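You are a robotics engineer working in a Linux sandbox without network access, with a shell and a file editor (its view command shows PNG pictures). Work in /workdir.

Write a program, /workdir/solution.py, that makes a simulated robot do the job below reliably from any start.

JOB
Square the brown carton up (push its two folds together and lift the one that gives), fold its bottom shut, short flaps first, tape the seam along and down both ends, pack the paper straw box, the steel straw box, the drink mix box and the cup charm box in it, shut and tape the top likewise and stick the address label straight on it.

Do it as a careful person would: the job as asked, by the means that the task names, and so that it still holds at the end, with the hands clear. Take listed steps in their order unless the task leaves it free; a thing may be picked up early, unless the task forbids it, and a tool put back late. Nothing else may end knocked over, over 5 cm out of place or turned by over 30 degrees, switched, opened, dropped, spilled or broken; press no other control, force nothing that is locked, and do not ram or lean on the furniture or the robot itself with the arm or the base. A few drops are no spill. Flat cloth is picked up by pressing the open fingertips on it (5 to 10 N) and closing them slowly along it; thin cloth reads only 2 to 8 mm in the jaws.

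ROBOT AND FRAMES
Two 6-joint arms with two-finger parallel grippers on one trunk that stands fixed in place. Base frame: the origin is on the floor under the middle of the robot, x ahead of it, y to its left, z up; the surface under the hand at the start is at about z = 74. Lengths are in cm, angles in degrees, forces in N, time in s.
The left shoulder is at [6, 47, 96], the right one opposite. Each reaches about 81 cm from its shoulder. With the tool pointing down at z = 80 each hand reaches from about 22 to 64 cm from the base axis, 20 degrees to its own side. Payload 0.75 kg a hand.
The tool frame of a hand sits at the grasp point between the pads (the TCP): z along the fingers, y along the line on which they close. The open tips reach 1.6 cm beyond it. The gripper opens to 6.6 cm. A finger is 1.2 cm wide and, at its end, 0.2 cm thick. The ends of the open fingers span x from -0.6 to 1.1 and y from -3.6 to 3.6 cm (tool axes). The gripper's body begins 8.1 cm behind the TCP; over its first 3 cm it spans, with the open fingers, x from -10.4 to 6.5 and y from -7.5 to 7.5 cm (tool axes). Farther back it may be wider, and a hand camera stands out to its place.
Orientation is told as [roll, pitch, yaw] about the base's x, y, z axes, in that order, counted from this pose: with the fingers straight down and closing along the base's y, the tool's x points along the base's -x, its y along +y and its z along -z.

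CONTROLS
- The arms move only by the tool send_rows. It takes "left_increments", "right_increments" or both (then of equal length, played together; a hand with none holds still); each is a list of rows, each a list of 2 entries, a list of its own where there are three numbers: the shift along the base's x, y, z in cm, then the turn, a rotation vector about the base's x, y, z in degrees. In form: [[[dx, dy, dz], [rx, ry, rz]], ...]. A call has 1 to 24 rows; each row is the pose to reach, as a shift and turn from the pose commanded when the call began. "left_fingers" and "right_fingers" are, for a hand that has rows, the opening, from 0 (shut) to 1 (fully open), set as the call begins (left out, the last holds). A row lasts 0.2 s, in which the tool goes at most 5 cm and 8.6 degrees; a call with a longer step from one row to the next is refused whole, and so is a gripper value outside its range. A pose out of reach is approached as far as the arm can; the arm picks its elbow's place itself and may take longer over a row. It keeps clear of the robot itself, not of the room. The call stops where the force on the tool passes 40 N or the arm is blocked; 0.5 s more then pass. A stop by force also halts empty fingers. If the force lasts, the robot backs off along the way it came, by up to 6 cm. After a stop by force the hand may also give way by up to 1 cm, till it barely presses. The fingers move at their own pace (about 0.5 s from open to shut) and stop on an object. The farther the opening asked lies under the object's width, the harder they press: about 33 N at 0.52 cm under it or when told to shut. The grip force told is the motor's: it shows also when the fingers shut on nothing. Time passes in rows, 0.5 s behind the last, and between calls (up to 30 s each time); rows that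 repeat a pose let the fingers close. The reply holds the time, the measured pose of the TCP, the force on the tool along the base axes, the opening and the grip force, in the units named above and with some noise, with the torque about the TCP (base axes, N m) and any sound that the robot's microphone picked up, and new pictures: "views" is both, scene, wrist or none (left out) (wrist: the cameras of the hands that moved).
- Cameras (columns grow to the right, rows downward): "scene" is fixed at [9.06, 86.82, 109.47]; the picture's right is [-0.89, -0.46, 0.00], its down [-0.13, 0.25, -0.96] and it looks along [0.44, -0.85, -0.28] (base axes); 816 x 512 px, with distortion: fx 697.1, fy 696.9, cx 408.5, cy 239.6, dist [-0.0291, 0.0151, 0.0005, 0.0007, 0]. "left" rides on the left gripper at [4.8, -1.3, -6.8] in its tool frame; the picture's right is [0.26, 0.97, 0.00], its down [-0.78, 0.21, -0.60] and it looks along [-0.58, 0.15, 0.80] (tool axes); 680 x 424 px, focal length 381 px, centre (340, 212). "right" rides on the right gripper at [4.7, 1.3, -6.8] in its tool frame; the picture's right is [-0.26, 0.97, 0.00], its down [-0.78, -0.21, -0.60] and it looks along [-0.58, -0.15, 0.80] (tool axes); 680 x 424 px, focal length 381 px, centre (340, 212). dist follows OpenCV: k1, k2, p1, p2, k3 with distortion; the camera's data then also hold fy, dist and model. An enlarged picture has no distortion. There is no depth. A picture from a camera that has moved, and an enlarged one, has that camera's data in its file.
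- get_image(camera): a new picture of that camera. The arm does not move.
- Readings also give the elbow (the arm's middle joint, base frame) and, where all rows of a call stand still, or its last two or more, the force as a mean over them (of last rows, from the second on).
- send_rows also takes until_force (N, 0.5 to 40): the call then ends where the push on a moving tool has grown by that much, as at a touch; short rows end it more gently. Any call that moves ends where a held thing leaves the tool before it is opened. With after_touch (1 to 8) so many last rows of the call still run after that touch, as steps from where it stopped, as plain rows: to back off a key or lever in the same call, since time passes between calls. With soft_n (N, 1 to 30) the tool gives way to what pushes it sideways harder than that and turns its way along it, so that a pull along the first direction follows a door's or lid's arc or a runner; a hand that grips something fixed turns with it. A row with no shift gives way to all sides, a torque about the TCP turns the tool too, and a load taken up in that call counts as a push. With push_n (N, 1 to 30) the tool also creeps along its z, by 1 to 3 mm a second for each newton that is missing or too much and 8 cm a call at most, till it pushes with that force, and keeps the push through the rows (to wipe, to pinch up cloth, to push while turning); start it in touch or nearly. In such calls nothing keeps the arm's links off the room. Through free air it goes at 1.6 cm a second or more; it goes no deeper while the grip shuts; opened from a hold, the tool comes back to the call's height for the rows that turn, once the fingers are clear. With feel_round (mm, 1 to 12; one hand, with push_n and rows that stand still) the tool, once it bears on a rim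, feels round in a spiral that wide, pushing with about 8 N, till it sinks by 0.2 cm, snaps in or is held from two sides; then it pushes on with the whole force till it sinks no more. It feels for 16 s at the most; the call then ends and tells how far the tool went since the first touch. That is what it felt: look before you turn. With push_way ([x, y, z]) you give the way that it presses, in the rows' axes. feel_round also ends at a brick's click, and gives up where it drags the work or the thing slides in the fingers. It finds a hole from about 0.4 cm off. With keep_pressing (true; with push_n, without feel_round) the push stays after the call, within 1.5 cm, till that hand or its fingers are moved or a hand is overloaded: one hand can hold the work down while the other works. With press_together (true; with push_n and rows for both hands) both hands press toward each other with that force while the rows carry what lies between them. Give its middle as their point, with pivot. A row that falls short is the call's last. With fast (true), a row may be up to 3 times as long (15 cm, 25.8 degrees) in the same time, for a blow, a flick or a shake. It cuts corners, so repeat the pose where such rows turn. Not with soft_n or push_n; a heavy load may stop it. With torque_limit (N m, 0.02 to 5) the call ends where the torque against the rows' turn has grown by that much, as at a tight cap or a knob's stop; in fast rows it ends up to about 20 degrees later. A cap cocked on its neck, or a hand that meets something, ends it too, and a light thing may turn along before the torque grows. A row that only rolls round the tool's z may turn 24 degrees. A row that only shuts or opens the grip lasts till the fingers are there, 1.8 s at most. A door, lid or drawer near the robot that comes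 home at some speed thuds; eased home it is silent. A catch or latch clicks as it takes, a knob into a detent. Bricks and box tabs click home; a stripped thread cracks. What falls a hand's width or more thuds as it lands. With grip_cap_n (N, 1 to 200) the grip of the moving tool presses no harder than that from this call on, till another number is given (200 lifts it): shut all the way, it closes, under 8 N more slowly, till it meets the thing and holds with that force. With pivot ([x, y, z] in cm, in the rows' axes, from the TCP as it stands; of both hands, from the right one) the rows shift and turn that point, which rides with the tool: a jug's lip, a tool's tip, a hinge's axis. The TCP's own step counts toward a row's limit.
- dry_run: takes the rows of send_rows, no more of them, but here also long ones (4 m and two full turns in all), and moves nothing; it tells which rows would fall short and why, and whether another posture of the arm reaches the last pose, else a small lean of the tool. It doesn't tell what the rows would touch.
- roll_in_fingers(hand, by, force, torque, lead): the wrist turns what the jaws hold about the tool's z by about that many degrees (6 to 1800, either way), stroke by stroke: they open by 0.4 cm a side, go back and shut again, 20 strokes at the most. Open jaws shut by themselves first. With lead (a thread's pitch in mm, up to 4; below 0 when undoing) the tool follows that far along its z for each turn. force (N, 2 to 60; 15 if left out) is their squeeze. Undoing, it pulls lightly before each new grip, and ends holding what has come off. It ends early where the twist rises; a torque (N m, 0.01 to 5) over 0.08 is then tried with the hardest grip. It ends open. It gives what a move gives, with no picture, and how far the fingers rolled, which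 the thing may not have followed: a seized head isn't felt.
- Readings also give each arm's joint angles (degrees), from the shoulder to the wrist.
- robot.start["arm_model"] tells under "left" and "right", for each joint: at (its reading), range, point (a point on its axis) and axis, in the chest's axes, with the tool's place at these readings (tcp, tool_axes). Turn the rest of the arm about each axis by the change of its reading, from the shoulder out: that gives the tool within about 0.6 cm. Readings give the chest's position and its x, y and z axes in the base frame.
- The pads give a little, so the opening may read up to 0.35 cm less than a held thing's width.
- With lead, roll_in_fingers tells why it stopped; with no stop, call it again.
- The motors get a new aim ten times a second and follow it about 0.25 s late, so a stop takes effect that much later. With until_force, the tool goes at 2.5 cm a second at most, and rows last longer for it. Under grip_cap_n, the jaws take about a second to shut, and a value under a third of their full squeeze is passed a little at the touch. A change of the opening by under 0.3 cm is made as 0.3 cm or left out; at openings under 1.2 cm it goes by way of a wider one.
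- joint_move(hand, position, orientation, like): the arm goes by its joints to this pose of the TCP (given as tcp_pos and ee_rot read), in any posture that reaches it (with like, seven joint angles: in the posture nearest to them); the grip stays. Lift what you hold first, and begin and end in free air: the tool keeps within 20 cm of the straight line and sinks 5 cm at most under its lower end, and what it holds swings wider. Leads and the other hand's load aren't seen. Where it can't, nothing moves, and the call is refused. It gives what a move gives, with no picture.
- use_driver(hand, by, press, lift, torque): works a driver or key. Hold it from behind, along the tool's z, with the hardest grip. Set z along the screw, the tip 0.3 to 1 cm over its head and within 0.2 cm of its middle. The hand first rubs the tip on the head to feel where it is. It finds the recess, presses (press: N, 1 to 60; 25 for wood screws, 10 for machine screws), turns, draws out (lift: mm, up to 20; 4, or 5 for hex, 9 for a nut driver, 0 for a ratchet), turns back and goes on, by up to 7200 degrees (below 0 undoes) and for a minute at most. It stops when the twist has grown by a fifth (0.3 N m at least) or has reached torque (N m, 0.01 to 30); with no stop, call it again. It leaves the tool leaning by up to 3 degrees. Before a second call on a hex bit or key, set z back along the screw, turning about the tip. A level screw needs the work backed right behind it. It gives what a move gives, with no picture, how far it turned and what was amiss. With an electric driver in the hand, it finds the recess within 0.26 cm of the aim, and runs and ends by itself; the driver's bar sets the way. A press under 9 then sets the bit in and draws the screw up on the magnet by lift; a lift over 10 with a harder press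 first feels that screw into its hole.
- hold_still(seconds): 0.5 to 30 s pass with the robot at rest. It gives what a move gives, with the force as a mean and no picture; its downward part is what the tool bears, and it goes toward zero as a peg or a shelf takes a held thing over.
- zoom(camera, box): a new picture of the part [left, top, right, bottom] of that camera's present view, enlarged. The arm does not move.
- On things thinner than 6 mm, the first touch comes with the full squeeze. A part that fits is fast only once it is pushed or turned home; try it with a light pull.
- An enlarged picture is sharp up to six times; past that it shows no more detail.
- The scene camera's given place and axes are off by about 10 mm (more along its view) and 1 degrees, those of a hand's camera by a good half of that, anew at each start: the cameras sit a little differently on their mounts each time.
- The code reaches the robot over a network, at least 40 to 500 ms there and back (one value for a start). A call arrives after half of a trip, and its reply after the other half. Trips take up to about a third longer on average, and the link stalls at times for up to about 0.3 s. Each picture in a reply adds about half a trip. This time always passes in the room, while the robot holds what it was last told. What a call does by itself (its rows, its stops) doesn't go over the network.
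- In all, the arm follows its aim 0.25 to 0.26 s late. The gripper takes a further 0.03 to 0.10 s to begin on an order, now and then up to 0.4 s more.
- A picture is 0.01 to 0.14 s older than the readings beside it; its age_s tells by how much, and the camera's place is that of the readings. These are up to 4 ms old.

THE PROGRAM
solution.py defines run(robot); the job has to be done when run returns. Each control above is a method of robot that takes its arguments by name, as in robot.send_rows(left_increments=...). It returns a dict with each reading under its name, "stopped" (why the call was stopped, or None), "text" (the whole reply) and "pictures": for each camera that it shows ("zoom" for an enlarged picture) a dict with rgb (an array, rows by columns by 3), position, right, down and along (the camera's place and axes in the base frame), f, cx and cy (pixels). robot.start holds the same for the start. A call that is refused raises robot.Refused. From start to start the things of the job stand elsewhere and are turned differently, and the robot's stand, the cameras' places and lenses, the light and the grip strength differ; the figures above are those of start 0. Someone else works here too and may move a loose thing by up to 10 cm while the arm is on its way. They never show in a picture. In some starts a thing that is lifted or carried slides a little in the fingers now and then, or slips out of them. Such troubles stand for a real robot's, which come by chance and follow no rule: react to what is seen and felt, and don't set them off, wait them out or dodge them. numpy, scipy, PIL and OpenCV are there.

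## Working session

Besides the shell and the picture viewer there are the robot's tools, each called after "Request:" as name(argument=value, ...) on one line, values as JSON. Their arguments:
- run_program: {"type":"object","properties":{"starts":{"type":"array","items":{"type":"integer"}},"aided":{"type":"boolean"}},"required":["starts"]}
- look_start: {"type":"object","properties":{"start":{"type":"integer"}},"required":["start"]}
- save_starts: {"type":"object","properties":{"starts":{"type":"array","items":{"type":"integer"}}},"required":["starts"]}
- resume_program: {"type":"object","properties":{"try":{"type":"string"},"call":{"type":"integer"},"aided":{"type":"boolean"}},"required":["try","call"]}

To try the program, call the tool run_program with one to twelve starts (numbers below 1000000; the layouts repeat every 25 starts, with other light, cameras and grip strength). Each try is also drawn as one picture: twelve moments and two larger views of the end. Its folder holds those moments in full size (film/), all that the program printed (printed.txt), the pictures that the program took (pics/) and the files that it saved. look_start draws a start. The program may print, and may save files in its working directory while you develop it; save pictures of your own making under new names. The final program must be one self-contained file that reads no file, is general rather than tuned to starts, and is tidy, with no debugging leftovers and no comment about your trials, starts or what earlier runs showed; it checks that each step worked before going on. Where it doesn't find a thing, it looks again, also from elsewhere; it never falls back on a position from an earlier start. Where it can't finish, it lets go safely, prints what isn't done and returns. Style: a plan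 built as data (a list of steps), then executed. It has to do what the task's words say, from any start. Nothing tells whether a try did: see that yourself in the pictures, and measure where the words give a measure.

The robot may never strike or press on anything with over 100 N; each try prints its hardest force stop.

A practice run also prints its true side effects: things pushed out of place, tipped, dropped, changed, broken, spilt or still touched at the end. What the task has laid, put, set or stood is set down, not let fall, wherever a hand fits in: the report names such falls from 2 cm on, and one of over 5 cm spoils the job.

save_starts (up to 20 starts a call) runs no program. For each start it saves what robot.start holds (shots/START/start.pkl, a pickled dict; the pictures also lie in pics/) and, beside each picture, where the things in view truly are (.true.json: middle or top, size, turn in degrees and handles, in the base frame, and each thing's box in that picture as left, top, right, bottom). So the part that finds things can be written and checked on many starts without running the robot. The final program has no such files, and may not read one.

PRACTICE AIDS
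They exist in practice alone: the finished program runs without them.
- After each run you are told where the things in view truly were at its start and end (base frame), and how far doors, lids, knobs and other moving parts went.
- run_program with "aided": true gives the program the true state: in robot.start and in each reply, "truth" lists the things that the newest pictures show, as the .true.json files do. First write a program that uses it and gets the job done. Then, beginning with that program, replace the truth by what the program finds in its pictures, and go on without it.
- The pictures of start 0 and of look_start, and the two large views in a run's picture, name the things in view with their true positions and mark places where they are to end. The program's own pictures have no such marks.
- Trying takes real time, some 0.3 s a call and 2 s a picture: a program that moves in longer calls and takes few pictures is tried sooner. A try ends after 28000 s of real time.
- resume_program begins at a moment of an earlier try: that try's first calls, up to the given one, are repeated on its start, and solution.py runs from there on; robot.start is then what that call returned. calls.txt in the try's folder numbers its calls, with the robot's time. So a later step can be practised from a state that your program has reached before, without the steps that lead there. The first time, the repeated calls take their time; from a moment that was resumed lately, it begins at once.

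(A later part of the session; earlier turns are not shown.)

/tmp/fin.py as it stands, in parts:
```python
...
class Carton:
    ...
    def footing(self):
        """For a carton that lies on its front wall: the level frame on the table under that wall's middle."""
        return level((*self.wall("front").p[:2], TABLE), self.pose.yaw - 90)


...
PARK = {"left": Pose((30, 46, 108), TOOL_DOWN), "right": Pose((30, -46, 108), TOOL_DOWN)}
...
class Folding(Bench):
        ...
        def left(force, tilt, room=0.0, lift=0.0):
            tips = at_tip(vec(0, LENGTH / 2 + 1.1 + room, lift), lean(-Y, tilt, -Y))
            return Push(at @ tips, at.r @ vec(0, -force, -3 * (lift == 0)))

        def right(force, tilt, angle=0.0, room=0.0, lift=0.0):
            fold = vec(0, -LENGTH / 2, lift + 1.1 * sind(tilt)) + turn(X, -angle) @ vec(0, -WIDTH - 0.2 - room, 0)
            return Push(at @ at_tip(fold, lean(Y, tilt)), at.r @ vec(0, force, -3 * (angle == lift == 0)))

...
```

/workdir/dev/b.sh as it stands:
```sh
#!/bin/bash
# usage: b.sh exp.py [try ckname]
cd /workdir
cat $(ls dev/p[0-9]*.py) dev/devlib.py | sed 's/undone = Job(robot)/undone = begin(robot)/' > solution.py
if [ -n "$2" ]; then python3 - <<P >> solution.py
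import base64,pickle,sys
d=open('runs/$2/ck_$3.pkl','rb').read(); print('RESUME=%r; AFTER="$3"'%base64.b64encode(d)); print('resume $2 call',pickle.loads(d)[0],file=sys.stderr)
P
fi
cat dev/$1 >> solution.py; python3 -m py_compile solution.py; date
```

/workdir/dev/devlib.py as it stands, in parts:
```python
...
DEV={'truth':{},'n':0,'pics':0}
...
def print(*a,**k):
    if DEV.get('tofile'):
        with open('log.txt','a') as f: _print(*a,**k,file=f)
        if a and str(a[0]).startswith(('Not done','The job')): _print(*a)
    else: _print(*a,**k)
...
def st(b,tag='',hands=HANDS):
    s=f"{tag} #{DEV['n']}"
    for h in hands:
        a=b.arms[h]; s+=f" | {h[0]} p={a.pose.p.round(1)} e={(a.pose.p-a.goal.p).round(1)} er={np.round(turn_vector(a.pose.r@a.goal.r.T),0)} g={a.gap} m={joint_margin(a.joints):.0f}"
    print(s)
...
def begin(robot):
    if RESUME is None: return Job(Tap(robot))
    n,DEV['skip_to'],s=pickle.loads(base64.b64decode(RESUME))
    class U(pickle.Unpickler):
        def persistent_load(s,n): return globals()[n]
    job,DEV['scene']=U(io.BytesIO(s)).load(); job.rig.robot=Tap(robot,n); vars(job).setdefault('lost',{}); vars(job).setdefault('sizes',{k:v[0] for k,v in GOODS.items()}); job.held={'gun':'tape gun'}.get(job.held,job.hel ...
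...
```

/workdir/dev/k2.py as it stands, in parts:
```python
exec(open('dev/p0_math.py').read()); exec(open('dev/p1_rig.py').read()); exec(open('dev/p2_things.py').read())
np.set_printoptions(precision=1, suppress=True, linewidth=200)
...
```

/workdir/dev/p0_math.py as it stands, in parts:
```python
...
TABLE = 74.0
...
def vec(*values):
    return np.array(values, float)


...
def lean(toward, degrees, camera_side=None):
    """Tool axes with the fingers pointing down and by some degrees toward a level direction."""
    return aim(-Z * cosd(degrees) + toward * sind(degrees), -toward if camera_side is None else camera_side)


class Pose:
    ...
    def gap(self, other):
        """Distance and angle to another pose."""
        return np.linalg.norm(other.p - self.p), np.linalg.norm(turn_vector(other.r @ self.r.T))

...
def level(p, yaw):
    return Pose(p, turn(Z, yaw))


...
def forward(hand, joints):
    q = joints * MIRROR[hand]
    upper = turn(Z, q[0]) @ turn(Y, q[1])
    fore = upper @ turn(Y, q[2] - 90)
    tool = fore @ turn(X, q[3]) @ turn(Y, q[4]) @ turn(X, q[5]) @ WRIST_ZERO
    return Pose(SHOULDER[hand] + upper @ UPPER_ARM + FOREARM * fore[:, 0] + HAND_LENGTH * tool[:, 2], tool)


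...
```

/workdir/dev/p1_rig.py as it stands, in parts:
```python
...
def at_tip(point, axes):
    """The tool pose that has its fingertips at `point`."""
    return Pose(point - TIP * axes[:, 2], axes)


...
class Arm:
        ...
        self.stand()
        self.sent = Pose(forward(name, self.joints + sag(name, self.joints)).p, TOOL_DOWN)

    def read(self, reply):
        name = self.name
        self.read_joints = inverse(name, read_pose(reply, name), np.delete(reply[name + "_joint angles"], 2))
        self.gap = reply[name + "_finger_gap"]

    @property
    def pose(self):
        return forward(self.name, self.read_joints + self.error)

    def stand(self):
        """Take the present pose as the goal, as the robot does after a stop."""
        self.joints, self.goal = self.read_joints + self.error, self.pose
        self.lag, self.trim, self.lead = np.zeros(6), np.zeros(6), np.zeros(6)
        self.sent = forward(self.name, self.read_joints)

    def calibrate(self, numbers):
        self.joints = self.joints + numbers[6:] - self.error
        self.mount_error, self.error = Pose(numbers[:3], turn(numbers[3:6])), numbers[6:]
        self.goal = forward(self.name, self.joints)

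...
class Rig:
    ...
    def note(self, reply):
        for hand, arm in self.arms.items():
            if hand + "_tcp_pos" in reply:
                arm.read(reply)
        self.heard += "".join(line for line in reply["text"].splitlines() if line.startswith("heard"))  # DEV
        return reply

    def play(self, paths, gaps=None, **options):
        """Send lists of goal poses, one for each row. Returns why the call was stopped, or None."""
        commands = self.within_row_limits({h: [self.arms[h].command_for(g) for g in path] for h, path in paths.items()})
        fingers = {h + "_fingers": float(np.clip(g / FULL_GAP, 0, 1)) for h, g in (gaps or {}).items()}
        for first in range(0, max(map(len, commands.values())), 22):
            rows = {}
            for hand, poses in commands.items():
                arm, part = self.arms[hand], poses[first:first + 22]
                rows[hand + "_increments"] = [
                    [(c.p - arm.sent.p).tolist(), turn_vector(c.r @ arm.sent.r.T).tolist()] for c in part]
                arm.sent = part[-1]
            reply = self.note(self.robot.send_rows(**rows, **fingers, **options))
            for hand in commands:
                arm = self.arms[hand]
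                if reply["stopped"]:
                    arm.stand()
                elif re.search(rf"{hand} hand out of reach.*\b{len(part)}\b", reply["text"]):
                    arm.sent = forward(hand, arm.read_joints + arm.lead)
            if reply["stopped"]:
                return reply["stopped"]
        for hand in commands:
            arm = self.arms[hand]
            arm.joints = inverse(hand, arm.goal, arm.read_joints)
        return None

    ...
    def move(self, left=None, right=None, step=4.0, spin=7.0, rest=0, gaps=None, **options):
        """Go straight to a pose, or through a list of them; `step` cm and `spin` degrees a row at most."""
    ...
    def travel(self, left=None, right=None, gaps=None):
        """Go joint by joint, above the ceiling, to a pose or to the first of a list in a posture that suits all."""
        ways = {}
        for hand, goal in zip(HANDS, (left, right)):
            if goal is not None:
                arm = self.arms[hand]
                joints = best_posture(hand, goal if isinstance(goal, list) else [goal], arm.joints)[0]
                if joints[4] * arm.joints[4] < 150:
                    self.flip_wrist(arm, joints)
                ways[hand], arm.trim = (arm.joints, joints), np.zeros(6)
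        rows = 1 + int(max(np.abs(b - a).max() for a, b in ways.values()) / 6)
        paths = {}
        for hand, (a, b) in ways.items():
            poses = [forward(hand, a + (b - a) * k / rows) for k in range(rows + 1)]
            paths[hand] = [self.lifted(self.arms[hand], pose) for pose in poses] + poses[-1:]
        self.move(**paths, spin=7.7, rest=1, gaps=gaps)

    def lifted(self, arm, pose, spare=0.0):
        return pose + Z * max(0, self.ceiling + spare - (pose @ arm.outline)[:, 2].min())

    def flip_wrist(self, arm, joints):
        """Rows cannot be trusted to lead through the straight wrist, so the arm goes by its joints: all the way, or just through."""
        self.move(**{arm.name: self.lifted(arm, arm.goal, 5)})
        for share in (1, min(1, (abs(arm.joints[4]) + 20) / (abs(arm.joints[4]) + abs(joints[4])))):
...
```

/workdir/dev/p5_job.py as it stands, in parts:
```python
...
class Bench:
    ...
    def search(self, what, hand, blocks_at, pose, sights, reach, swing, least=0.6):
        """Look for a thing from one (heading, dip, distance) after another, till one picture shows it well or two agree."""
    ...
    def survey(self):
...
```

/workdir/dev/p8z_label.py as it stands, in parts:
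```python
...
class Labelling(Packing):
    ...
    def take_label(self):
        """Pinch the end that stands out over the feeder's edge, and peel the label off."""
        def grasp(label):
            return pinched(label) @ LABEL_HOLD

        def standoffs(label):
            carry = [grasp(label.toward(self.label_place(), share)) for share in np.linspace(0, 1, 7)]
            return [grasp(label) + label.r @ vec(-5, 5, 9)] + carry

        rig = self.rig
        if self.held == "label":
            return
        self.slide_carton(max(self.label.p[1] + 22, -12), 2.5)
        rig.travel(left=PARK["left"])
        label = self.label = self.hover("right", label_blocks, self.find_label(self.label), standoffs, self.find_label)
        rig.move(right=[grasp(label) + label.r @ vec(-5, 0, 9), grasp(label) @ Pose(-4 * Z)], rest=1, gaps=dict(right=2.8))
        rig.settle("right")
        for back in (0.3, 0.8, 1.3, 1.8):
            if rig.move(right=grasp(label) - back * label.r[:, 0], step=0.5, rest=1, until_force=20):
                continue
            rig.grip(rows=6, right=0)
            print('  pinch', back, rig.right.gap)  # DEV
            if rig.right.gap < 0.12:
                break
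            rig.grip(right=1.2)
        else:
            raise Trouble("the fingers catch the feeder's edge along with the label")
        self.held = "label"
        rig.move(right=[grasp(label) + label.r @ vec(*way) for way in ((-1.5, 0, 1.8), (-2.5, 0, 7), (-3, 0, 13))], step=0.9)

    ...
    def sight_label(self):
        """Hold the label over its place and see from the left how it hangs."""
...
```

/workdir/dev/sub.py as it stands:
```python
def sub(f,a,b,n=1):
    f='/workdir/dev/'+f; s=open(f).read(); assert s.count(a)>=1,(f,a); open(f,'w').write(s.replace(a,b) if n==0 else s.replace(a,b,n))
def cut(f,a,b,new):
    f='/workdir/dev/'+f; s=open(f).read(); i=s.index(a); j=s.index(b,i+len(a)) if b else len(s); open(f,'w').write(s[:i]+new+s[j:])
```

Request:
run_program(starts=[2009,2013], aided=true)

```text
start 2009: the program ran to its end; ended at 193 s after 89 calls; force stops 0; side effects: none; picture: runs/118_start2009/film.png
truly, at the start (base frame, cm): brown carton middle [42.4, -5.9, 74.2], turned -82.0 degrees; paper straw box middle [46.2, 36.5, 76.0], turned -7.0 degrees; brown carton inside top [38.3, -6.5, 81.3], turned -82.0 degrees; steel straw box middle [45.3, 29.3, 75.6], turned -7.0 degrees; drink mix box middle [49.5, 21.3, 76.2], turned -7.0 degrees; cup charm box middle [39.2, 22.6, 75.9], turned -7.0 degrees; address label middle [51.0, -36.4, 81.5], turned -93.0 degrees; white goods tray middle [45.2, 29.2, 74.6], turned -97.0 degrees; brown carton left bottom flap middle [34.0, -3.6, 74.8], turned to 0.0 degrees (shut 90.0, open 0.0); brown carton front bottom flap middle [34.1, -7.1, 74.2], turned to 0.0 degrees (shut 90.0, open 0.0); brown carton back bottom flap middle [36.1, -20.9, 75.1], turned to 0.0 degrees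 (shut 90.0, open 0.0); brown carton left wall middle [41.9, -2.4, 74.8], turned to 2.0 degrees (shut 90.0, open 0.0); brown carton right bottom flap middle [37.0, -24.4, 74.4], turned to -0.0 degrees (shut 90.0, open 0.0); brown carton back wall middle [44.4, -19.8, 75.1], turned to 178.0 degrees (shut 90.0, open 0.0); brown carton left top flap middle [49.8, -1.3, 74.8], turned to 0.0 degrees (shut 90.0, open 0.0); brown carton front top flap middle [50.7, -4.7, 74.2], turned to 0.0 degrees (shut 90.0, open 0.0)
truly, at the end (base frame, cm): brown carton middle [42.4, -5.9, 74.2], turned -82.0 degrees; paper straw box middle [46.2, 36.5, 76.0], turned -7.0 degrees; brown carton inside top [38.3, -6.5, 81.3], turned -82.0 degrees; steel straw box middle [45.3, 29.3, 75.6], turned -7.0 degrees; drink mix box middle [49.5, 21.3, 76.2], turned -7.0 degrees; cup charm box middle [39.2, 22.6, 75.9], turned -7.0 degrees; address label middle [51.1, -36.3, 81.5], turned -93.0 degrees; label feeder middle [53.7, -36.5, 77.7], turned -93.0 degrees; brown carton right bottom flap middle [37.0, -24.4, 74.4], turned to -0.0 degrees (shut 90.0, open 0.0); brown carton back wall middle [44.4, -19.8, 75.1], turned to 178.0 degrees (shut 90.0, open 0.0); red tape gun middle [45.2, -55.1, 76.9], turned 16.0 degrees; brown carton back bottom flap middle [36.1, -20.9, 75.1], turned to 0.0 degrees (shut 90.0, open 0.0); brown carton back top flap middle [52.7, -18.6, 75.1], turned to 0.0 degrees (shut 90.0, open 0.0); brown carton front bottom flap middle [34.1, -7.1, 74.2], turned to 0.0 degrees (shut 90.0, open 0.0); brown carton front top flap middle [50.7, -4.7, 74.2], turned to 0.0 degrees (shut 90.0, open 0.0); brown carton left wall middle [41.9, -2.4, 74.8], turned to 2.0 degrees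 (shut 90.0, open 0.0)
truly, parts that move: brown carton left bottom flap turns from 90 (shut) to 0 (open) degrees: 0 at the start, 0 to 0 on the way, 0 at the end; brown carton front bottom flap turns from 90 (shut) to 0 (open) degrees: 0 at the start, 0 to 0 on the way, 0 at the end; brown carton back bottom flap turns from 90 (shut) to 0 (open) degrees: 0 at the start, 0 to 0 on the way, 0 at the end; brown carton left wall turns from 90 (shut) to 0 (open) degrees: 2 at the start, 2 to 2 on the way, 2 at the end; brown carton right bottom flap turns from 90 (shut) to 0 (open) degrees: -0 at the start, -0 to -0 on the way, -0 at the end; brown carton back wall turns from 90 (shut) to 0 (open) degrees: 178 at the start, 178 to 178 on the way, 178 at the end; brown carton left top flap turns from 90 (shut) to 0 (open) degrees: 0 at the start, 0 to 0 on the way, 0 at the end; brown carton front top flap turns from 90 (shut) to 0 (open) degrees: 0 at the start, 0 to 0 on the way, 0 at the end
label #67 sup=0.87 p=[ 50.5 -36.2  81.5] yaw=-3.4  err=[-0.5  0.2  0. ] -0.4
hover #71 sup=0.52 p=[ 51.1 -36.4  81.5] yaw=-3.6
  grip tip=[-3.7 -0.5  0.4] g=0.13 q=[ 30.  31. 143.  35. -65.  87.] | address  [51.2, -36.4, 81.9] | label fe [53.6, -36.5, 77.7] 
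  pinch 0.3 0.13
  grip tip=[-4.3 -0.6  0.3] g=0.2 q=[ 30.  31. 144.  35. -66.  87.] | address  [51.2, -36.4, 81.8] | label fe [53.6, -36.5, 77.7] 
  pinch 0.8 0.2
  grip tip=[-4.9 -0.6  0.1] g=0.23 q=[ 31.  31. 145.  36. -66.  87.] | address  [51.2, -36.3, 81.6] | label fe [53.7, -36.5, 77.7] 
  pinch 1.3 0.23
  grip tip=[-5.3 -0.6  0.2] g=0.13 q=[ 32.  31. 146.  36. -67.  88.] | address  [51.1, -36.3, 81.6] | label fe [53.7, -36.5, 77.7] 
  pinch 1.8 0.13
the fingers catch the feeder's edge along with the label

start 2013: the program ran to its end; ended at 184 s after 93 calls; force stops 0; side effects: parcel label is still touched; picture: runs/118_start2013/film.png
truly, at the start (base frame, cm): brown carton middle [46.0, -6.5, 74.2], turned -75.0 degrees; paper straw box middle [42.8, 36.5, 76.0], turned -4.0 degrees; brown carton inside top [41.9, -7.6, 81.3], turned -75.0 degrees; steel straw box middle [42.4, 29.3, 75.6], turned -4.0 degrees; drink mix box middle [47.1, 21.6, 76.2], turned -4.0 degrees; cup charm box middle [36.7, 22.2, 75.9], turned -4.0 degrees; address label middle [52.9, -37.4, 81.5], turned -88.0 degrees; brown carton left bottom flap middle [37.3, -5.2, 74.8], turned to 0.0 degrees (shut 90.0, open 0.0); brown carton front bottom flap middle [37.9, -8.7, 74.2], turned to 0.0 degrees (shut 90.0, open 0.0); white goods tray middle [42.4, 29.2, 74.6], turned -94.0 degrees; brown carton left wall middle [45.0, -3.1, 74.8], turned to 2.0 degrees (shut 90.0, open 0.0); brown carton back bottom flap middle [41.5, -22.2, 75.1], turned to 0.0 degrees (shut 90.0, open 0.0); brown carton left top flap middle [52.8, -1.1, 74.8], turned to 0.0 degrees (shut 90.0, open 0.0); brown carton back wall middle [49.6, -20.0, 75.1], turned to 178.0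 degrees (shut 90.0, open 0.0); brown carton front top flap middle [54.1, -4.3, 74.2], turned to 0.0 degrees (shut 90.0, open 0.0); brown carton back top flap middle [57.7, -17.9, 75.1], turned to 0.0 degrees (shut 90.0, open 0.0)
truly, at the end (base frame, cm): brown carton middle [46.0, -6.5, 74.2], turned -75.0 degrees; paper straw box middle [42.8, 36.5, 76.0], turned -4.0 degrees; brown carton inside top [41.9, -7.6, 81.3], turned -75.0 degrees; steel straw box middle [42.4, 29.3, 75.6], turned -4.0 degrees; drink mix box middle [47.1, 21.6, 76.2], turned -4.0 degrees; cup charm box middle [36.7, 22.2, 75.9], turned -4.0 degrees; address label middle [32.9, -11.4, 91.4], turned 2.0 degrees; brown carton back bottom flap middle [41.5, -22.2, 75.1], turned to 0.0 degrees (shut 90.0, open 0.0); brown carton front bottom flap middle [37.9, -8.7, 74.2], turned to 0.0 degrees (shut 90.0, open 0.0); brown carton left bottom flap middle [37.3, -5.2, 74.8], turned to 0.0 degrees (shut 90.0, open 0.0); brown carton back wall middle [49.6, -20.0, 75.1], turned to 178.0 degrees (shut 90.0, open 0.0); brown carton left wall middle [45.0, -3.1, 74.8], turned to 2.0 degrees (shut 90.0, open 0.0); brown carton back top flap middle [57.7, -17.9, 75.1], turned to 0.0 degrees (shut 90.0, open 0.0); brown carton front top flap middle [54.1, -4.3, 74.2], turned to 0.0 degrees (shut 90.0, open 0.0); brown carton left top flap middle [52.8, -1.1, 74.8], turned to 0.0 degrees (shut 90.0, open 0.0); label feeder middle [55.5, -37.3, 77.7], turned -88.0 degrees
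truly, parts that move: brown carton left bottom flap turns from 90 (shut) to 0 (open) degrees: 0 at the start, 0 to 0 on the way, 0 at the end; brown carton front bottom flap turns from 90 (shut) to 0 (open) degrees: 0 at the start, 0 to 0 on the way, 0 at the end; brown carton left wall turns from 90 (shut) to 0 (open) degrees: 2 at the start, 2 to 2 on the way, 2 at the end; brown carton back bottom flap turns from 90 (shut) to 0 (open) degrees: 0 at the start, 0 to 0 on the way, 0 at the end; brown carton left top flap turns from 90 (shut) to 0 (open) degrees: 0 at the start, 0 to 0 on the way, 0 at the end; brown carton back wall turns from 90 (shut) to 0 (open) degrees: 178 at the start, 178 to 178 on the way, 178 at the end; brown carton front top flap turns from 90 (shut) to 0 (open) degrees: 0 at the start, 0 to 0 on the way, 0 at the end; brown carton back top flap turns from 90 (shut) to 0 (open) degrees: 0 at the start, 0 to 0 on the way, 0 at the end
label #63 sup=0.85 p=[ 52.9 -37.8  81.5] yaw=1.5  err=[ 0.  -0.4  0. ] -0.5
hover #67 sup=0.51 p=[ 53.6 -37.9  81.5] yaw=1.0
  grip tip=[-3.9 -0.3  0.5] g=0.12 q=[ 20.  31. 142.  20. -63.  87.] | address  [53.0, -37.4, 81.9] | label fe [55.5, -37.3, 77.7] 
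  pinch 0.3 0.12
  grip tip=[-4.6 -0.5  0.3] g=0.22 q=[ 20.  31. 143.  20. -64.  88.] | address  [53.0, -37.4, 81.7] | label fe [55.5, -37.3, 77.7] 
  pinch 0.8 0.22
  grip tip=[-5.2 -0.6  0.4] g=0.19 q=[ 21.  31. 144.  20. -65.  88.] | address  [52.6, -37.2, 81.8] | label fe [55.5, -37.3, 77.7] 
  pinch 1.3 0.19
  grip tip=[-5.5 -0.4  0.6] g=0.09 q=[ 21.  31. 145.  21. -66.  88.] | address  [52.6, -37.2, 81.8] | label fe [55.5, -37.3, 77.7] 
  pinch 1.8 0.09
  off tip=[-6.6 -0.6 13.4] g=0.03 q=[ 22.  -3. 148.  33. -38.  70.] | address  [50.8, -37.5, 92.1] | label fe [55.5, -37.3, 77.7] 
held #93 sup=0.88 numbers=[ 0.8 -0.   0.6 12.7]
```

```bash
cd /workdir; python3 - <<'E'
exec(open('/workdir/dev/sub.py').read())
sub('p8z_label.py','rig.right.gap < 0.12','rig.right.gap < 0.34')
sub('p1_rig.py','''            for hand in commands:
                arm = self.arms[hand]
                if reply["stopped"]:
                    arm.stand()
                elif re.search(rf"{hand} hand out of reach.*\\b{len(part)}\\b", reply["text"]):
                    arm.sent = forward(hand, arm.read_joints + arm.lead)
            if reply["stopped"]:
                return reply["stopped"]
''','''            if reply["stopped"]:
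                for arm in self.arms.values():  # a stop also resets the hand that had no rows
                    arm.stand()
                return reply["stopped"]
            for hand in commands:
                if re.search(rf"{hand} hand out of reach.*\\b{len(part)}\\b", reply["text"]):
                    self.arms[hand].sent = self.arms[hand].obeyed
''')
sub('p1_rig.py','''    def stand(self):
''','''    @property
    def obeyed(self):
        """The command that the readings point to, while the hand is in free air."""
        return forward(self.name, self.read_joints + self.lead)

    def stand(self):
''')
sub('p1_rig.py','''        self.move(**paths, spin=7.7, rest=1, gaps=gaps)
''','''        self.move(**paths, spin=7.7, rest=1, gaps=gaps)
        for arm in map(self.arms.get, ways):
            DEV.setdefault('res', []).append(arm.obeyed.gap(arm.sent))  # DEV
            if np.any(arm.obeyed.gap(arm.sent) > vec(2, 7)):  # the robot's command is not the one on record
                print('  RESYNC', arm.name, arm.obeyed.gap(arm.sent))  # DEV
                arm.sent = arm.obeyed
                self.move(**{arm.name: arm.goal}, rest=1)
''')
E
cat > dev/q4.py <<'E'
DEV['quiet']=0.; DEV['tofile']=0
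def run(robot):
    j=begin(robot); DEV['tofile']=1
    j.calibrate(); j.survey(); DEV['tofile']=0
    r=j.rig
    r.travel(**PARK); st(r,'park')
    at=level((26,-30,TABLE),0)
    r.travel(right=at@at_tip(vec(4,-14,12),lean(X,5))); r.move(right=at@at_tip(vec(4,-14,12),lean(X,5)))
    q=j.carton.footing()@at_tip(vec(0,-6,3),lean(X,5))
    r.travel(right=q+8*Z); r.move(right=q)
    print('left before',r.left.pose.p)
    print(r.move(right=q-5*Z,step=.5,until_force=12))
    o=r.note(r.robot.send_rows(left_increments=[[[0,0,3],[0,0,0]],[[0,0,0],[0,0,0]]]+[[[0,0,0],[0,0,0]]]*3)); print('left after stop, same command',r.left.pose.p)
    r.move(right=q+12*Z); r.travel(**PARK); st(r,'park')
    r.left.sent=r.left.sent-4*Z
    r.travel(left=PARK['left']+2*X); st(r,'after planted offset')
    j.slide_carton=lambda *a,**k: None
    j.label_place=lambda: level((34,-12,84),90)
    j.take_label(); j.sight_label()
    R=np.array(DEV['res']); print(np.sort(R[:,0])[-12:],np.sort(R[:,1])[-12:],np.median(R,axis=0),len(R))
E
dev/b.sh q4.py
```

```text
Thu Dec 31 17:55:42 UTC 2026
```

Request:
run_program(starts=[2009,2005], aided=true)

```text
start 2009: the program ran to its end; ended at 217 s after 94 calls; force stops 0; side effects: parcel label is still touched; picture: runs/119_start2009/film.png
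truly, at the start (base frame, cm): brown carton middle [42.4, -5.9, 74.2], turned -82.0 degrees; paper straw box middle [46.2, 36.5, 76.0], turned -7.0 degrees; brown carton inside top [38.3, -6.5, 81.3], turned -82.0 degrees; steel straw box middle [45.3, 29.3, 75.6], turned -7.0 degrees; drink mix box middle [49.5, 21.3, 76.2], turned -7.0 degrees; cup charm box middle [39.2, 22.6, 75.9], turned -7.0 degrees; address label middle [51.0, -36.4, 81.5], turned -93.0 degrees; white goods tray middle [45.2, 29.2, 74.6], turned -97.0 degrees; brown carton left bottom flap middle [34.0, -3.6, 74.8], turned to 0.0 degrees (shut 90.0, open 0.0); brown carton front bottom flap middle [34.1, -7.1, 74.2], turned to 0.0 degrees (shut 90.0, open 0.0); brown carton back bottom flap middle [36.1, -20.9, 75.1], turned to 0.0 degrees (shut 90.0, open 0.0); brown carton left wall middle [41.9, -2.4, 74.8], turned to 2.0 degrees (shut 90.0, open 0.0); brown carton right bottom flap middle [37.0, -24.4, 74.4], turned to -0.0 degrees (shut 90.0, open 0.0); brown carton back wall middle [44.4, -19.8, 75.1], turned to 178.0 degrees (shut 90.0, open 0.0); brown carton left top flap middle [49.8, -1.3, 74.8], turned to 0.0 degrees (shut 90.0, open 0.0); brown carton front top flap middle [50.7, -4.7, 74.2], turned to 0.0 degrees (shut 90.0, open 0.0)
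truly, at the end (base frame, cm): brown carton middle [42.5, -5.8, 74.2], turned -82.0 degrees; paper straw box middle [46.2, 36.5, 76.0], turned -7.0 degrees; brown carton inside top [38.4, -6.4, 81.3], turned -82.0 degrees; steel straw box middle [45.3, 29.3, 75.6], turned -7.0 degrees; drink mix box middle [49.5, 21.3, 76.2], turned -7.0 degrees; cup charm box middle [39.2, 22.6, 75.9], turned -7.0 degrees; address label middle [34.8, -13.5, 91.9], turned 0.0 degrees; brown carton back bottom flap middle [36.2, -20.9, 75.1], turned to 0.0 degrees (shut 90.0, open 0.0); brown carton right bottom flap middle [37.1, -24.3, 74.4], turned to -0.0 degrees (shut 90.0, open 0.0); brown carton back wall middle [44.5, -19.7, 75.1], turned to 178.0 degrees (shut 90.0, open 0.0); brown carton front bottom flap middle [34.2, -7.0, 74.2], turned to 0.0 degrees (shut 90.0, open 0.0); brown carton left bottom flap middle [34.1, -3.5, 74.8], turned to 0.0 degrees (shut 90.0, open 0.0); brown carton back top flap middle [52.8, -18.5, 75.1], turned to 0.0 degrees (shut 90.0, open 0.0); brown carton left wall middle [42.1, -2.4, 74.8], turned to 2.0 degrees (shut 90.0, open 0.0); brown carton front top flap middle [50.8, -4.7, 74.2], turned to 0.0 degrees (shut 90.0, open 0.0); brown carton left top flap middle [50.0, -1.2, 74.8], turned to 0.0 degrees (shut 90.0, open 0.0)
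truly, parts that move: brown carton left bottom flap turns from 90 (shut) to 0 (open) degrees: 0 at the start, 0 to 0 on the way, 0 at the end; brown carton front bottom flap turns from 90 (shut) to 0 (open) degrees: 0 at the start, 0 to 0 on the way, 0 at the end; brown carton back bottom flap turns from 90 (shut) to 0 (open) degrees: 0 at the start, 0 to 0 on the way, 0 at the end; brown carton left wall turns from 90 (shut) to 0 (open) degrees: 2 at the start, 2 to 2 on the way, 2 at the end; brown carton right bottom flap turns from 90 (shut) to 0 (open) degrees: -0 at the start, -0 to -0 on the way, -0 at the end; brown carton back wall turns from 90 (shut) to 0 (open) degrees: 178 at the start, 178 to 178 on the way, 178 at the end; brown carton left top flap turns from 90 (shut) to 0 (open) degrees: 0 at the start, 0 to 0 on the way, 0 at the end; brown carton front top flap turns from 90 (shut) to 0 (open) degrees: 0 at the start, 0 to 0 on the way, 0 at the end
park #65 | l p=[ 29.7  45.8 107.9] e=[-0.3 -0.2 -0.1] er=[ 0. -0. -0.] g=6.61 m=32 | r p=[ 30.  -46.  107.7] e=[ 0.  -0.  -0.3] er=[-0. -0.  1.] g=6.61 m=32
left before [ 29.67  45.89 107.84]
   >> #70 stopped in row 7 (right hand): the force on the tool changed by as much as was asked; the commanded pose now lies on the row's line, as far along as the tool got
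stopped in row 7 (right hand): the force on the tool changed by as much as was asked; the commanded pose now lies on the row's line, as far along as the tool got
left after stop, same command [ 29.84  45.89 108.1 ]
park #73 | l p=[ 30.   46.  108.4] e=[-0.   0.   0.4] er=[-0. -1.  0.] g=6.61 m=32 | r p=[ 30.4 -45.6 109.5] e=[0.4 0.4 1.5] er=[ 1. -1.  0.] g=6.61 m=32
  RESYNC left (np.float64(4.466936887580457), np.float64(0.850000954275634))
after planted offset #75 | l p=[ 32.4  46.1 108.2] e=[0.4 0.1 0.2] er=[-0.  0.  0.] g=6.61 m=33 | r p=[ 30.3 -45.7 109.4] e=[0.3 0.3 1.4] er=[ 1. -1.  0.] g=6.61 m=32
label #78 sup=0.85 p=[ 50.5 -36.3  81.5] yaw=-3.5  err=[-0.5  0.1  0. ] -0.5
hover #82 sup=0.43 p=[ 50.8 -36.4  81.5] yaw=-3.6
  pinch 0.3 0.02
held #94 sup=0.98 numbers=[-0.4 -0.   0.  11.7]
[0.32 0.33 0.34 0.38 0.39 0.4  0.4  0.42 0.5  1.35 1.55 4.47] [0.68 0.7  0.73 0.75 0.76 0.8  0.8  0.85 0.85 0.9  1.24 1.53] [0.27 0.49] 41

start 2005: the program ran to its end; ended at 204 s after 92 calls; force stops 0; side effects: parcel label is still touched; picture: runs/119_start2005/film.png
truly, at the start (base frame, cm): brown carton middle [46.0, 8.9, 74.2], turned -86.0 degrees; paper straw box middle [42.1, 50.8, 76.0], turned 7.0 degrees; brown carton inside top [41.8, 8.6, 81.3], turned -86.0 degrees; steel straw box middle [42.9, 43.6, 75.6], turned 7.0 degrees; drink mix box middle [48.9, 36.9, 76.2], turned 7.0 degrees; cup charm box middle [38.6, 35.7, 75.9], turned 7.0 degrees; address label middle [54.1, -22.1, 81.5], turned -83.0 degrees; white goods tray middle [42.9, 43.5, 74.6], turned -83.0 degrees; brown carton left bottom flap middle [37.7, 11.8, 74.8], turned to 0.0 degrees (shut 90.0, open 0.0); brown carton left wall middle [45.7, 12.4, 74.8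], turned to 2.0 degrees (shut 90.0, open 0.0); brown carton front bottom flap middle [37.6, 8.2, 74.2], turned to 0.0 degrees (shut 90.0, open 0.0); brown carton back bottom flap middle [38.7, -5.7, 75.1], turned to 0.0 degrees (shut 90.0, open 0.0); brown carton right bottom flap middle [39.3, -9.2, 74.4], turned to -0.0 degrees (shut 90.0, open 0.0); brown carton left top flap middle [53.7, 13.0, 74.8], turned to 0.0 degrees (shut 90.0, open 0.0); brown carton back wall middle [47.0, -5.1, 75.1], turned to 178.0 degrees (shut 90.0, open 0.0); brown carton front top flap middle [54.3, 9.5, 74.2], turned to 0.0 degrees (shut 90.0, open 0.0)
truly, at the end (base frame, cm): paper straw box middle [42.1, 50.8, 76.0], turned 7.0 degrees; brown carton inside top [41.8, 8.6, 81.3], turned -86.0 degrees; steel straw box middle [42.9, 43.6, 75.6], turned 7.0 degrees; drink mix box middle [48.9, 36.9, 76.2], turned 7.0 degrees; cup charm box middle [38.6, 35.7, 75.9], turned 7.0 degrees; address label middle [33.7, -12.4, 91.6], turned -1.0 degrees; brown carton right bottom flap middle [39.3, -9.2, 74.4], turned to -0.0 degrees (shut 90.0, open 0.0); brown carton back bottom flap middle [38.7, -5.7, 75.1], turned to 0.0 degrees (shut 90.0, open 0.0); brown carton right wall middle [47.3, -8.6, 74.4], turned to 2.0 degrees (shut 90.0, open 0.0); brown carton back wall middle [47.0, -5.1, 75.1], turned to 178.0 degrees (shut 90.0, open 0.0); label feeder middle [56.7, -21.7, 77.7], turned -83.0 degrees; red tape gun middle [45.7, -38.5, 76.9], turned 0.0 degrees; brown carton back top flap middle [55.4, -4.4, 75.1], turned to 0.0 degrees (shut 90.0, open 0.0); brown carton front bottom flap middle [37.6, 8.2, 74.2], turned to 0.0 degrees (shut 90.0, open 0.0); brown carton left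 bottom flap middle [37.7, 11.8, 74.8], turned to 0.0 degrees (shut 90.0, open 0.0); brown carton left wall middle [45.7, 12.4, 74.8], turned to 2.0 degrees (shut 90.0, open 0.0)
truly, parts that move: brown carton left bottom flap turns from 90 (shut) to 0 (open) degrees: 0 at the start, 0 to 0 on the way, 0 at the end; brown carton left wall turns from 90 (shut) to 0 (open) degrees: 2 at the start, 2 to 2 on the way, 2 at the end; brown carton front bottom flap turns from 90 (shut) to 0 (open) degrees: 0 at the start, 0 to 0 on the way, 0 at the end; brown carton back bottom flap turns from 90 (shut) to 0 (open) degrees: 0 at the start, 0 to 0 on the way, 0 at the end; brown carton right bottom flap turns from 90 (shut) to 0 (open) degrees: -0 at the start, -0 to -0 on the way, -0 at the end; brown carton left top flap turns from 90 (shut) to 0 (open) degrees: 0 at the start, 0 to 0 on the way, 0 at the end; brown carton back wall turns from 90 (shut) to 0 (open) degrees: 178 at the start, 178 to 178 on the way, 178 at the end; brown carton front top flap turns from 90 (shut) to 0 (open) degrees: 0 at the start, 0 to 0 on the way, 0 at the end
park #64 | l p=[ 29.8  46.  107.9] e=[-0.2 -0.  -0.1] er=[ 0. -0. -0.] g=6.6 m=32 | r p=[ 29.7 -46.  108. ] e=[-0.3 -0.  -0. ] er=[ 0. -0.  1.] g=6.6 m=32
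left before [ 29.66  45.94 107.84]
   >> #70 stopped in row 8 (right hand): the force on the tool changed by as much as was asked; the commanded pose now lies on the row's line, as far along as the tool got
stopped in row 8 (right hand): the force on the tool changed by as much as was asked; the commanded pose now lies on the row's line, as far along as the tool got
left after stop, same command [ 29.73  45.93 107.88]
   >> #72 right hand out of reach, approached as far as the arm can: row 2 (row 2: joint 2 at its end (1 is at the shoulder); short by 1.0 cm and 0.0 degrees)
park #73 | l p=[ 30.   45.9 108.4] e=[ 0.  -0.1  0.4] er=[-0. -0. -0.] g=6.6 m=32 | r p=[ 30.6 -44.6 106.7] e=[ 0.6  1.4 -1.3] er=[ 3. -3.  0.] g=6.6 m=32
  RESYNC left (np.float64(4.392773395324794), np.float64(0.7186852386988192))
after planted offset #75 | l p=[ 32.4  46.  108.2] e=[0.4 0.  0.2] er=[-0. -0. -1.] g=6.6 m=33 | r p=[ 30.6 -44.6 106.7] e=[ 0.6  1.4 -1.3] er=[ 3. -3.  0.] g=6.6 m=32
label #78 sup=0.92 p=[ 54.6 -22.3  81.5] yaw=6.8  err=[ 0.5 -0.2  0. ] -0.2
hover #82 sup=0.84 p=[ 54.6 -22.5  81.5] yaw=6.8
  pinch 0.3 0.0
held #92 sup=0.82 numbers=[ 0.2  0.1 -0.6 15.5]
[0.33 0.34 0.34 0.37 0.37 0.38 0.4  0.43 0.48 1.97 1.98 4.39] [0.72 0.75 0.75 0.77 0.77 0.78 0.78 0.84 0.9  0.9  3.3  3.74] [0.26 0.56] 41
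```

```bash
cd /workdir && cat dev/p1_rig.py && grep -n "until_force" dev/p*.py
```

```text
# ---------------------------------------------------------------- moving the arms

JOINT_FRICTION = vec(0.23, 0.68, 0.46, 0.18, 0.14, 0.39)  # degrees by which each joint trails its aim
JOINT_SAG = np.array([[0, 0.026, 0.024, 0, 0, 0],  # degrees per cm of lever: of the wrist,
                      [0, 0, 0.01, 0.014, 0.02, 0],  # of the hand's length
                      [0, 0, 0, 0, 0.28, 0.35]])  # and of the tool's x axis
JOINT_GIVE = vec(0.21, 0.21, 0.21, 1.0, 1.0, 1.0)  # degrees per N m
FULL_GAP = 6.6
TIP = 1.6  # the fingertips reach this far beyond the TCP
FLANK = 21  # degrees by which the fingers widen on the side away from the camera
HAND_OUTLINE = np.array([[0, 3.6, TIP], [0, -3.6, TIP], [6.5, 0, -7], [-10.5, 0, -11], [0, 7.5, -8], [0, -7.5, -8],
                         [0, 0, -24]])


class Trouble(Exception):
    """A step has not worked."""


def sag(hand, joints):
    """The angles by which the aims have to lead for the arm to bear its own weight."""
    def heights(q):
        pose = forward(hand, q)
        return vec(pose.p[2] - HAND_LENGTH * pose.r[2, 2], HAND_LENGTH * pose.r[2, 2], pose.r[2, 0])

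    levers = (np.array([heights(joints + step) for step in np.eye(6)]) - heights(joints)) / np.radians(1)
    return (JOINT_SAG * levers.T).sum(axis=0)


def give(hand, joints, point, force):
    """The angles by which the joints yield to a force on a point of the tool."""
    def place(q):
        return forward(hand, q) @ point

    levers = (np.array([place(joints + step) for step in np.eye(6)]) - place(joints)) / np.radians(1) / 100
    return JOINT_GIVE * (levers @ force)


def at_tip(point, axes):
    """The tool pose that has its fingertips at `point`."""
    return Pose(point - TIP * axes[:, 2], axes)


class Push(Pose):
    """A tool pose in which a point of the tool presses with a force."""

    def __init__(self, pose, force, point=TIP * Z):
        super().__init__(pose.p, pose.r)
        self.force, self.point = np.array(force, float), point


def between(a, b, share):
    """The goal part way from one goal to another."""
    pushes = [goal for goal in (a, b) if isinstance(goal, Push)]
    if not pushes:
        return a.toward(b, share)
    first, last = (getattr(goal, "force", np.zeros(3)) for goal in (a, b))
    return Push(a.toward(b, share), first + share * (last - first), pushes[-1].point)


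def sweep(hand, joints, hold, first, last, rows=16):
    """Tool poses that carry a held thing's middle along a straight line while the wrist joints turn evenly."""
    start, end = inverse(hand, first @ hold, joints), inverse(hand, last @ hold, EASY_POSTURE)
    poses = []
    for share in np.linspace(0, 1, rows + 1):
        q, wanted = start + share * (end - start), first.p + share * (last.p - first.p)
        q[:3] = optimize.least_squares(lambda arm: forward(hand, vec(*arm, *q[3:])) @ hold.inv().p - wanted, q[:3]).x
        poses.append(forward(hand, q))
    return poses


def read_pose(reply, hand):
    rot = Rotation.from_euler("xyz", reply[hand + "_ee_rot"], degrees=True).as_matrix()
    return Pose(reply[hand + "_tcp_pos"], rot @ TOOL_DOWN)


def camera_pose(picture):
    axes = np.column_stack([picture["right"], picture["down"], picture["along"]])
    return Pose(picture["position"], Rotation.from_matrix(axes).as_matrix())


class Arm:
    """Where one hand truly is and is meant to be, and the command that brings the soft joints there."""

    def __init__(self, name, start):
        self.name = name
        self.error = np.zeros(6)  # true joint angles less the read ones
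        self.mount = read_pose(start, name).inv() @ camera_pose(start["pictures"][name])
        self.mount_error = Pose()
        self.load = None  # the point of the tool at which a held thing weighs, and its weight
        self.outline = HAND_OUTLINE
        self.read(start)
        self.stand()
        self.sent = Pose(forward(name, self.joints + sag(name, self.joints)).p, TOOL_DOWN)

    def read(self, reply):
        name = self.name
        self.read_joints = inverse(name, read_pose(reply, name), np.delete(reply[name + "_joint angles"], 2))
        self.gap = reply[name + "_finger_gap"]

    @property
    def pose(self):
        return forward(self.name, self.read_joints + self.error)

    @property
    def obeyed(self):
        """The command that the readings point to, while the hand is in free air."""
        return forward(self.name, self.read_joints + self.lead)

    def stand(self):
        """Take the present pose as the goal, as the robot does after a stop."""
        self.joints, self.goal = self.read_joints + self.error, self.pose
        self.lag, self.trim, self.lead = np.zeros(6), np.zeros(6), np.zeros(6)
        self.sent = forward(self.name, self.read_joints)

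    def calibrate(self, numbers):
        self.joints = self.joints + numbers[6:] - self.error
        self.mount_error, self.error = Pose(numbers[:3], turn(numbers[3:6])), numbers[6:]
        self.goal = forward(self.name, self.joints)

    def command_for(self, goal):
        joints = inverse(self.name, goal, self.joints)
        self.lag = np.clip(self.lag + 3 * (joints - self.joints), -JOINT_FRICTION, JOINT_FRICTION)
        self.joints, self.goal = joints, goal
        self.lead = self.lag + self.trim + sag(self.name, joints)
        if self.load:
            self.lead -= give(self.name, joints, self.load[0], -Z * self.load[1])
        if isinstance(goal, Push):
            self.lead += give(self.name, joints, goal.point, goal.force)
        return forward(self.name, np.clip(joints - self.error + self.lead, JOINT_LOW + 1, JOINT_HIGH - 1))


class Rig:
    """The two arms, moved by poses."""

    right_limit = -66.0  # the hands keep this side of the wall at the table's right end

    def __init__(self, robot):
        self.robot = robot
        self.arms = {hand: Arm(hand, robot.start) for hand in HANDS}
        self.left, self.right = self.arms["left"], self.arms["right"]
        self.ceiling = TABLE + 10  # the hands travel above this height
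        self.heard = ""  # DEV

    def in_reach(self, hand, pose):
        """Whether the arm can stand there with room to spare, clear of the trunk and the wall."""
        wrist = pose @ vec(0, 0, -HAND_LENGTH)
        return (np.linalg.norm(wrist - SHOULDER[hand]) < 58 and wrist[0] > np.interp(wrist[2], [100, 112], [21, 13])
                and np.linalg.norm((wrist - SHOULDER[hand])[:2]) > 15 and (pose @ HAND_OUTLINE)[:, 1].min() > self.right_limit)

    def note(self, reply):
        for hand, arm in self.arms.items():
            if hand + "_tcp_pos" in reply:
                arm.read(reply)
        self.heard += "".join(line for line in reply["text"].splitlines() if line.startswith("heard"))  # DEV
        return reply

    def play(self, paths, gaps=None, **options):
        """Send lists of goal poses, one for each row. Returns why the call was stopped, or None."""
        commands = self.within_row_limits({h: [self.arms[h].command_for(g) for g in path] for h, path in paths.items()})
        fingers = {h + "_fingers": float(np.clip(g / FULL_GAP, 0, 1)) for h, g in (gaps or {}).items()}
        for first in range(0, max(map(len, commands.values())), 22):
            rows = {}
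            for hand, poses in commands.items():
                arm, part = self.arms[hand], poses[first:first + 22]
                rows[hand + "_increments"] = [
                    [(c.p - arm.sent.p).tolist(), turn_vector(c.r @ arm.sent.r.T).tolist()] for c in part]
                arm.sent = part[-1]
            reply = self.note(self.robot.send_rows(**rows, **fingers, **options))
            if reply["stopped"]:
                for arm in self.arms.values():  # a stop also resets the hand that had no rows
                    arm.stand()
                return reply["stopped"]
            for hand in commands:
                if re.search(rf"{hand} hand out of reach.*\b{len(part)}\b", reply["text"]):
                    self.arms[hand].sent = self.arms[hand].obeyed
        for hand in commands:
            arm = self.arms[hand]
            arm.joints = inverse(hand, arm.goal, arm.read_joints)
        return None

    def within_row_limits(self, commands):
        """Split rows that are too long."""
        out = {h: [self.arms[h].sent] for h in commands}
        for row in zip(*commands.values()):
            last = {h: out[h][-1] for h in commands}
            parts = 1 + int(max(np.max(last[h].gap(c) / vec(4.8, 8.0)) for h, c in zip(commands, row)))
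            for hand, pose in zip(commands, row):
                out[hand] += [last[hand].toward(pose, (k + 1) / parts) for k in range(parts)]
        return {h: poses[1:] for h, poses in out.items()}

    def move(self, left=None, right=None, step=4.0, spin=7.0, rest=0, gaps=None, **options):
        """Go straight to a pose, or through a list of them; `step` cm and `spin` degrees a row at most."""
        ways = {h: w if isinstance(w, list) else [w] for h, w in zip(HANDS, (left, right)) if w is not None}
        for hand in gaps or {}:
            ways.setdefault(hand, [self.arms[hand].goal])
        paths = {h: [self.arms[h].goal] for h in ways}
        for leg in range(max(map(len, ways.values()))):
            ends = {h: (paths[h][-1], w[min(leg, len(w) - 1)]) for h, w in ways.items()}
            rows = 1 + int(max(np.max(a.gap(b) / vec(step, spin)) for a, b in ends.values()) - 1e-6)
            rise = max(np.linalg.norm(getattr(b, "force", 0) - getattr(a, "force", 0)) for a, b in ends.values())
            rows = max(rows, int(rise / 4))
            for hand, (a, b) in ends.items():
                paths[hand] += [between(a, b, (k + 1) / rows) for k in range(rows)]
        stopped = self.play({h: p[1:] + p[-1:] * rest for h, p in paths.items()}, gaps, **options)
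        if stopped and "until_force" not in options:
            raise Trouble(f"a move was stopped: {stopped}")
        return stopped

    def travel(self, left=None, right=None, gaps=None):
        """Go joint by joint, above the ceiling, to a pose or to the first of a list in a posture that suits all."""
        ways = {}
        for hand, goal in zip(HANDS, (left, right)):
            if goal is not None:
                arm = self.arms[hand]
                joints = best_posture(hand, goal if isinstance(goal, list) else [goal], arm.joints)[0]
                if joints[4] * arm.joints[4] < 150:
                    self.flip_wrist(arm, joints)
                ways[hand], arm.trim = (arm.joints, joints), np.zeros(6)
        rows = 1 + int(max(np.abs(b - a).max() for a, b in ways.values()) / 6)
        paths = {}
        for hand, (a, b) in ways.items():
            poses = [forward(hand, a + (b - a) * k / rows) for k in range(rows + 1)]
            paths[hand] = [self.lifted(self.arms[hand], pose) for pose in poses] + poses[-1:]
        self.move(**paths, spin=7.7, rest=1, gaps=gaps)
        for arm in map(self.arms.get, ways):
            DEV.setdefault('res', []).append(arm.obeyed.gap(arm.sent))  # DEV
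            if np.any(arm.obeyed.gap(arm.sent) > vec(2, 7)):  # the robot's command is not the one on record
                print('  RESYNC', arm.name, arm.obeyed.gap(arm.sent))  # DEV
                arm.sent = arm.obeyed
                self.move(**{arm.name: arm.goal}, rest=1)

    def lifted(self, arm, pose, spare=0.0):
        return pose + Z * max(0, self.ceiling + spare - (pose @ arm.outline)[:, 2].min())

    def flip_wrist(self, arm, joints):
        """Rows cannot be trusted to lead through the straight wrist, so the arm goes by its joints: all the way, or just through."""
        self.move(**{arm.name: self.lifted(arm, arm.goal, 5)})
        for share in (1, min(1, (abs(arm.joints[4]) + 20) / (abs(arm.joints[4]) + abs(joints[4])))):
            wanted = arm.joints + share * (joints - arm.joints)
            goal = self.lifted(arm, forward(arm.name, wanted), 5)
            wanted = inverse(arm.name, goal, wanted)
            command = forward(arm.name, wanted - arm.error + sag(arm.name, wanted))
            angles = Rotation.from_matrix(command.r @ TOOL_DOWN).as_euler("xyz", degrees=True)
            try:
                reply = self.note(self.robot.joint_move(hand=arm.name, position=command.p.tolist(), orientation=angles.tolist(),
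                                                        like=np.insert(wanted, 2, 0).tolist()))
            except self.robot.Refused:
                continue
            arm.stand()
            if reply["stopped"]:
                break
            arm.joints, arm.goal, arm.sent = wanted, goal, command
            return
        raise Trouble(f"the {arm.name} arm does not get its wrist turned over")

    def settle(self, *hands, within=0.15, tries=2):
        """In free air: trim the commands until the hands stand where they are meant to."""
        for _ in range(tries):
            off = [self.arms[h] for h in hands if np.any(self.arms[h].pose.gap(self.arms[h].goal) > vec(within, 0.8))]
            if not off:
                break
            for arm in off:
                miss = np.clip(arm.joints - arm.read_joints - arm.error, -2, 2)
                arm.trim, arm.lag = arm.trim + 0.8 * miss, np.clip(arm.lag + 1.5 * miss, -JOINT_FRICTION, JOINT_FRICTION)
            self.move(**{arm.name: arm.goal for arm in off}, rest=1)

    def grip(self, rows=4, **gaps):
        options = {k: gaps.pop(k) for k in list(gaps) if k not in HANDS}
        self.move(gaps=gaps, rest=rows - 1, **options)
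dev/p1_rig.py:207:        if stopped and "until_force" not in options:
dev/p8z_label.py:47:            if rig.move(right=grasp(label) - back * label.r[:, 0], step=0.5, rest=1, until_force=20):
```

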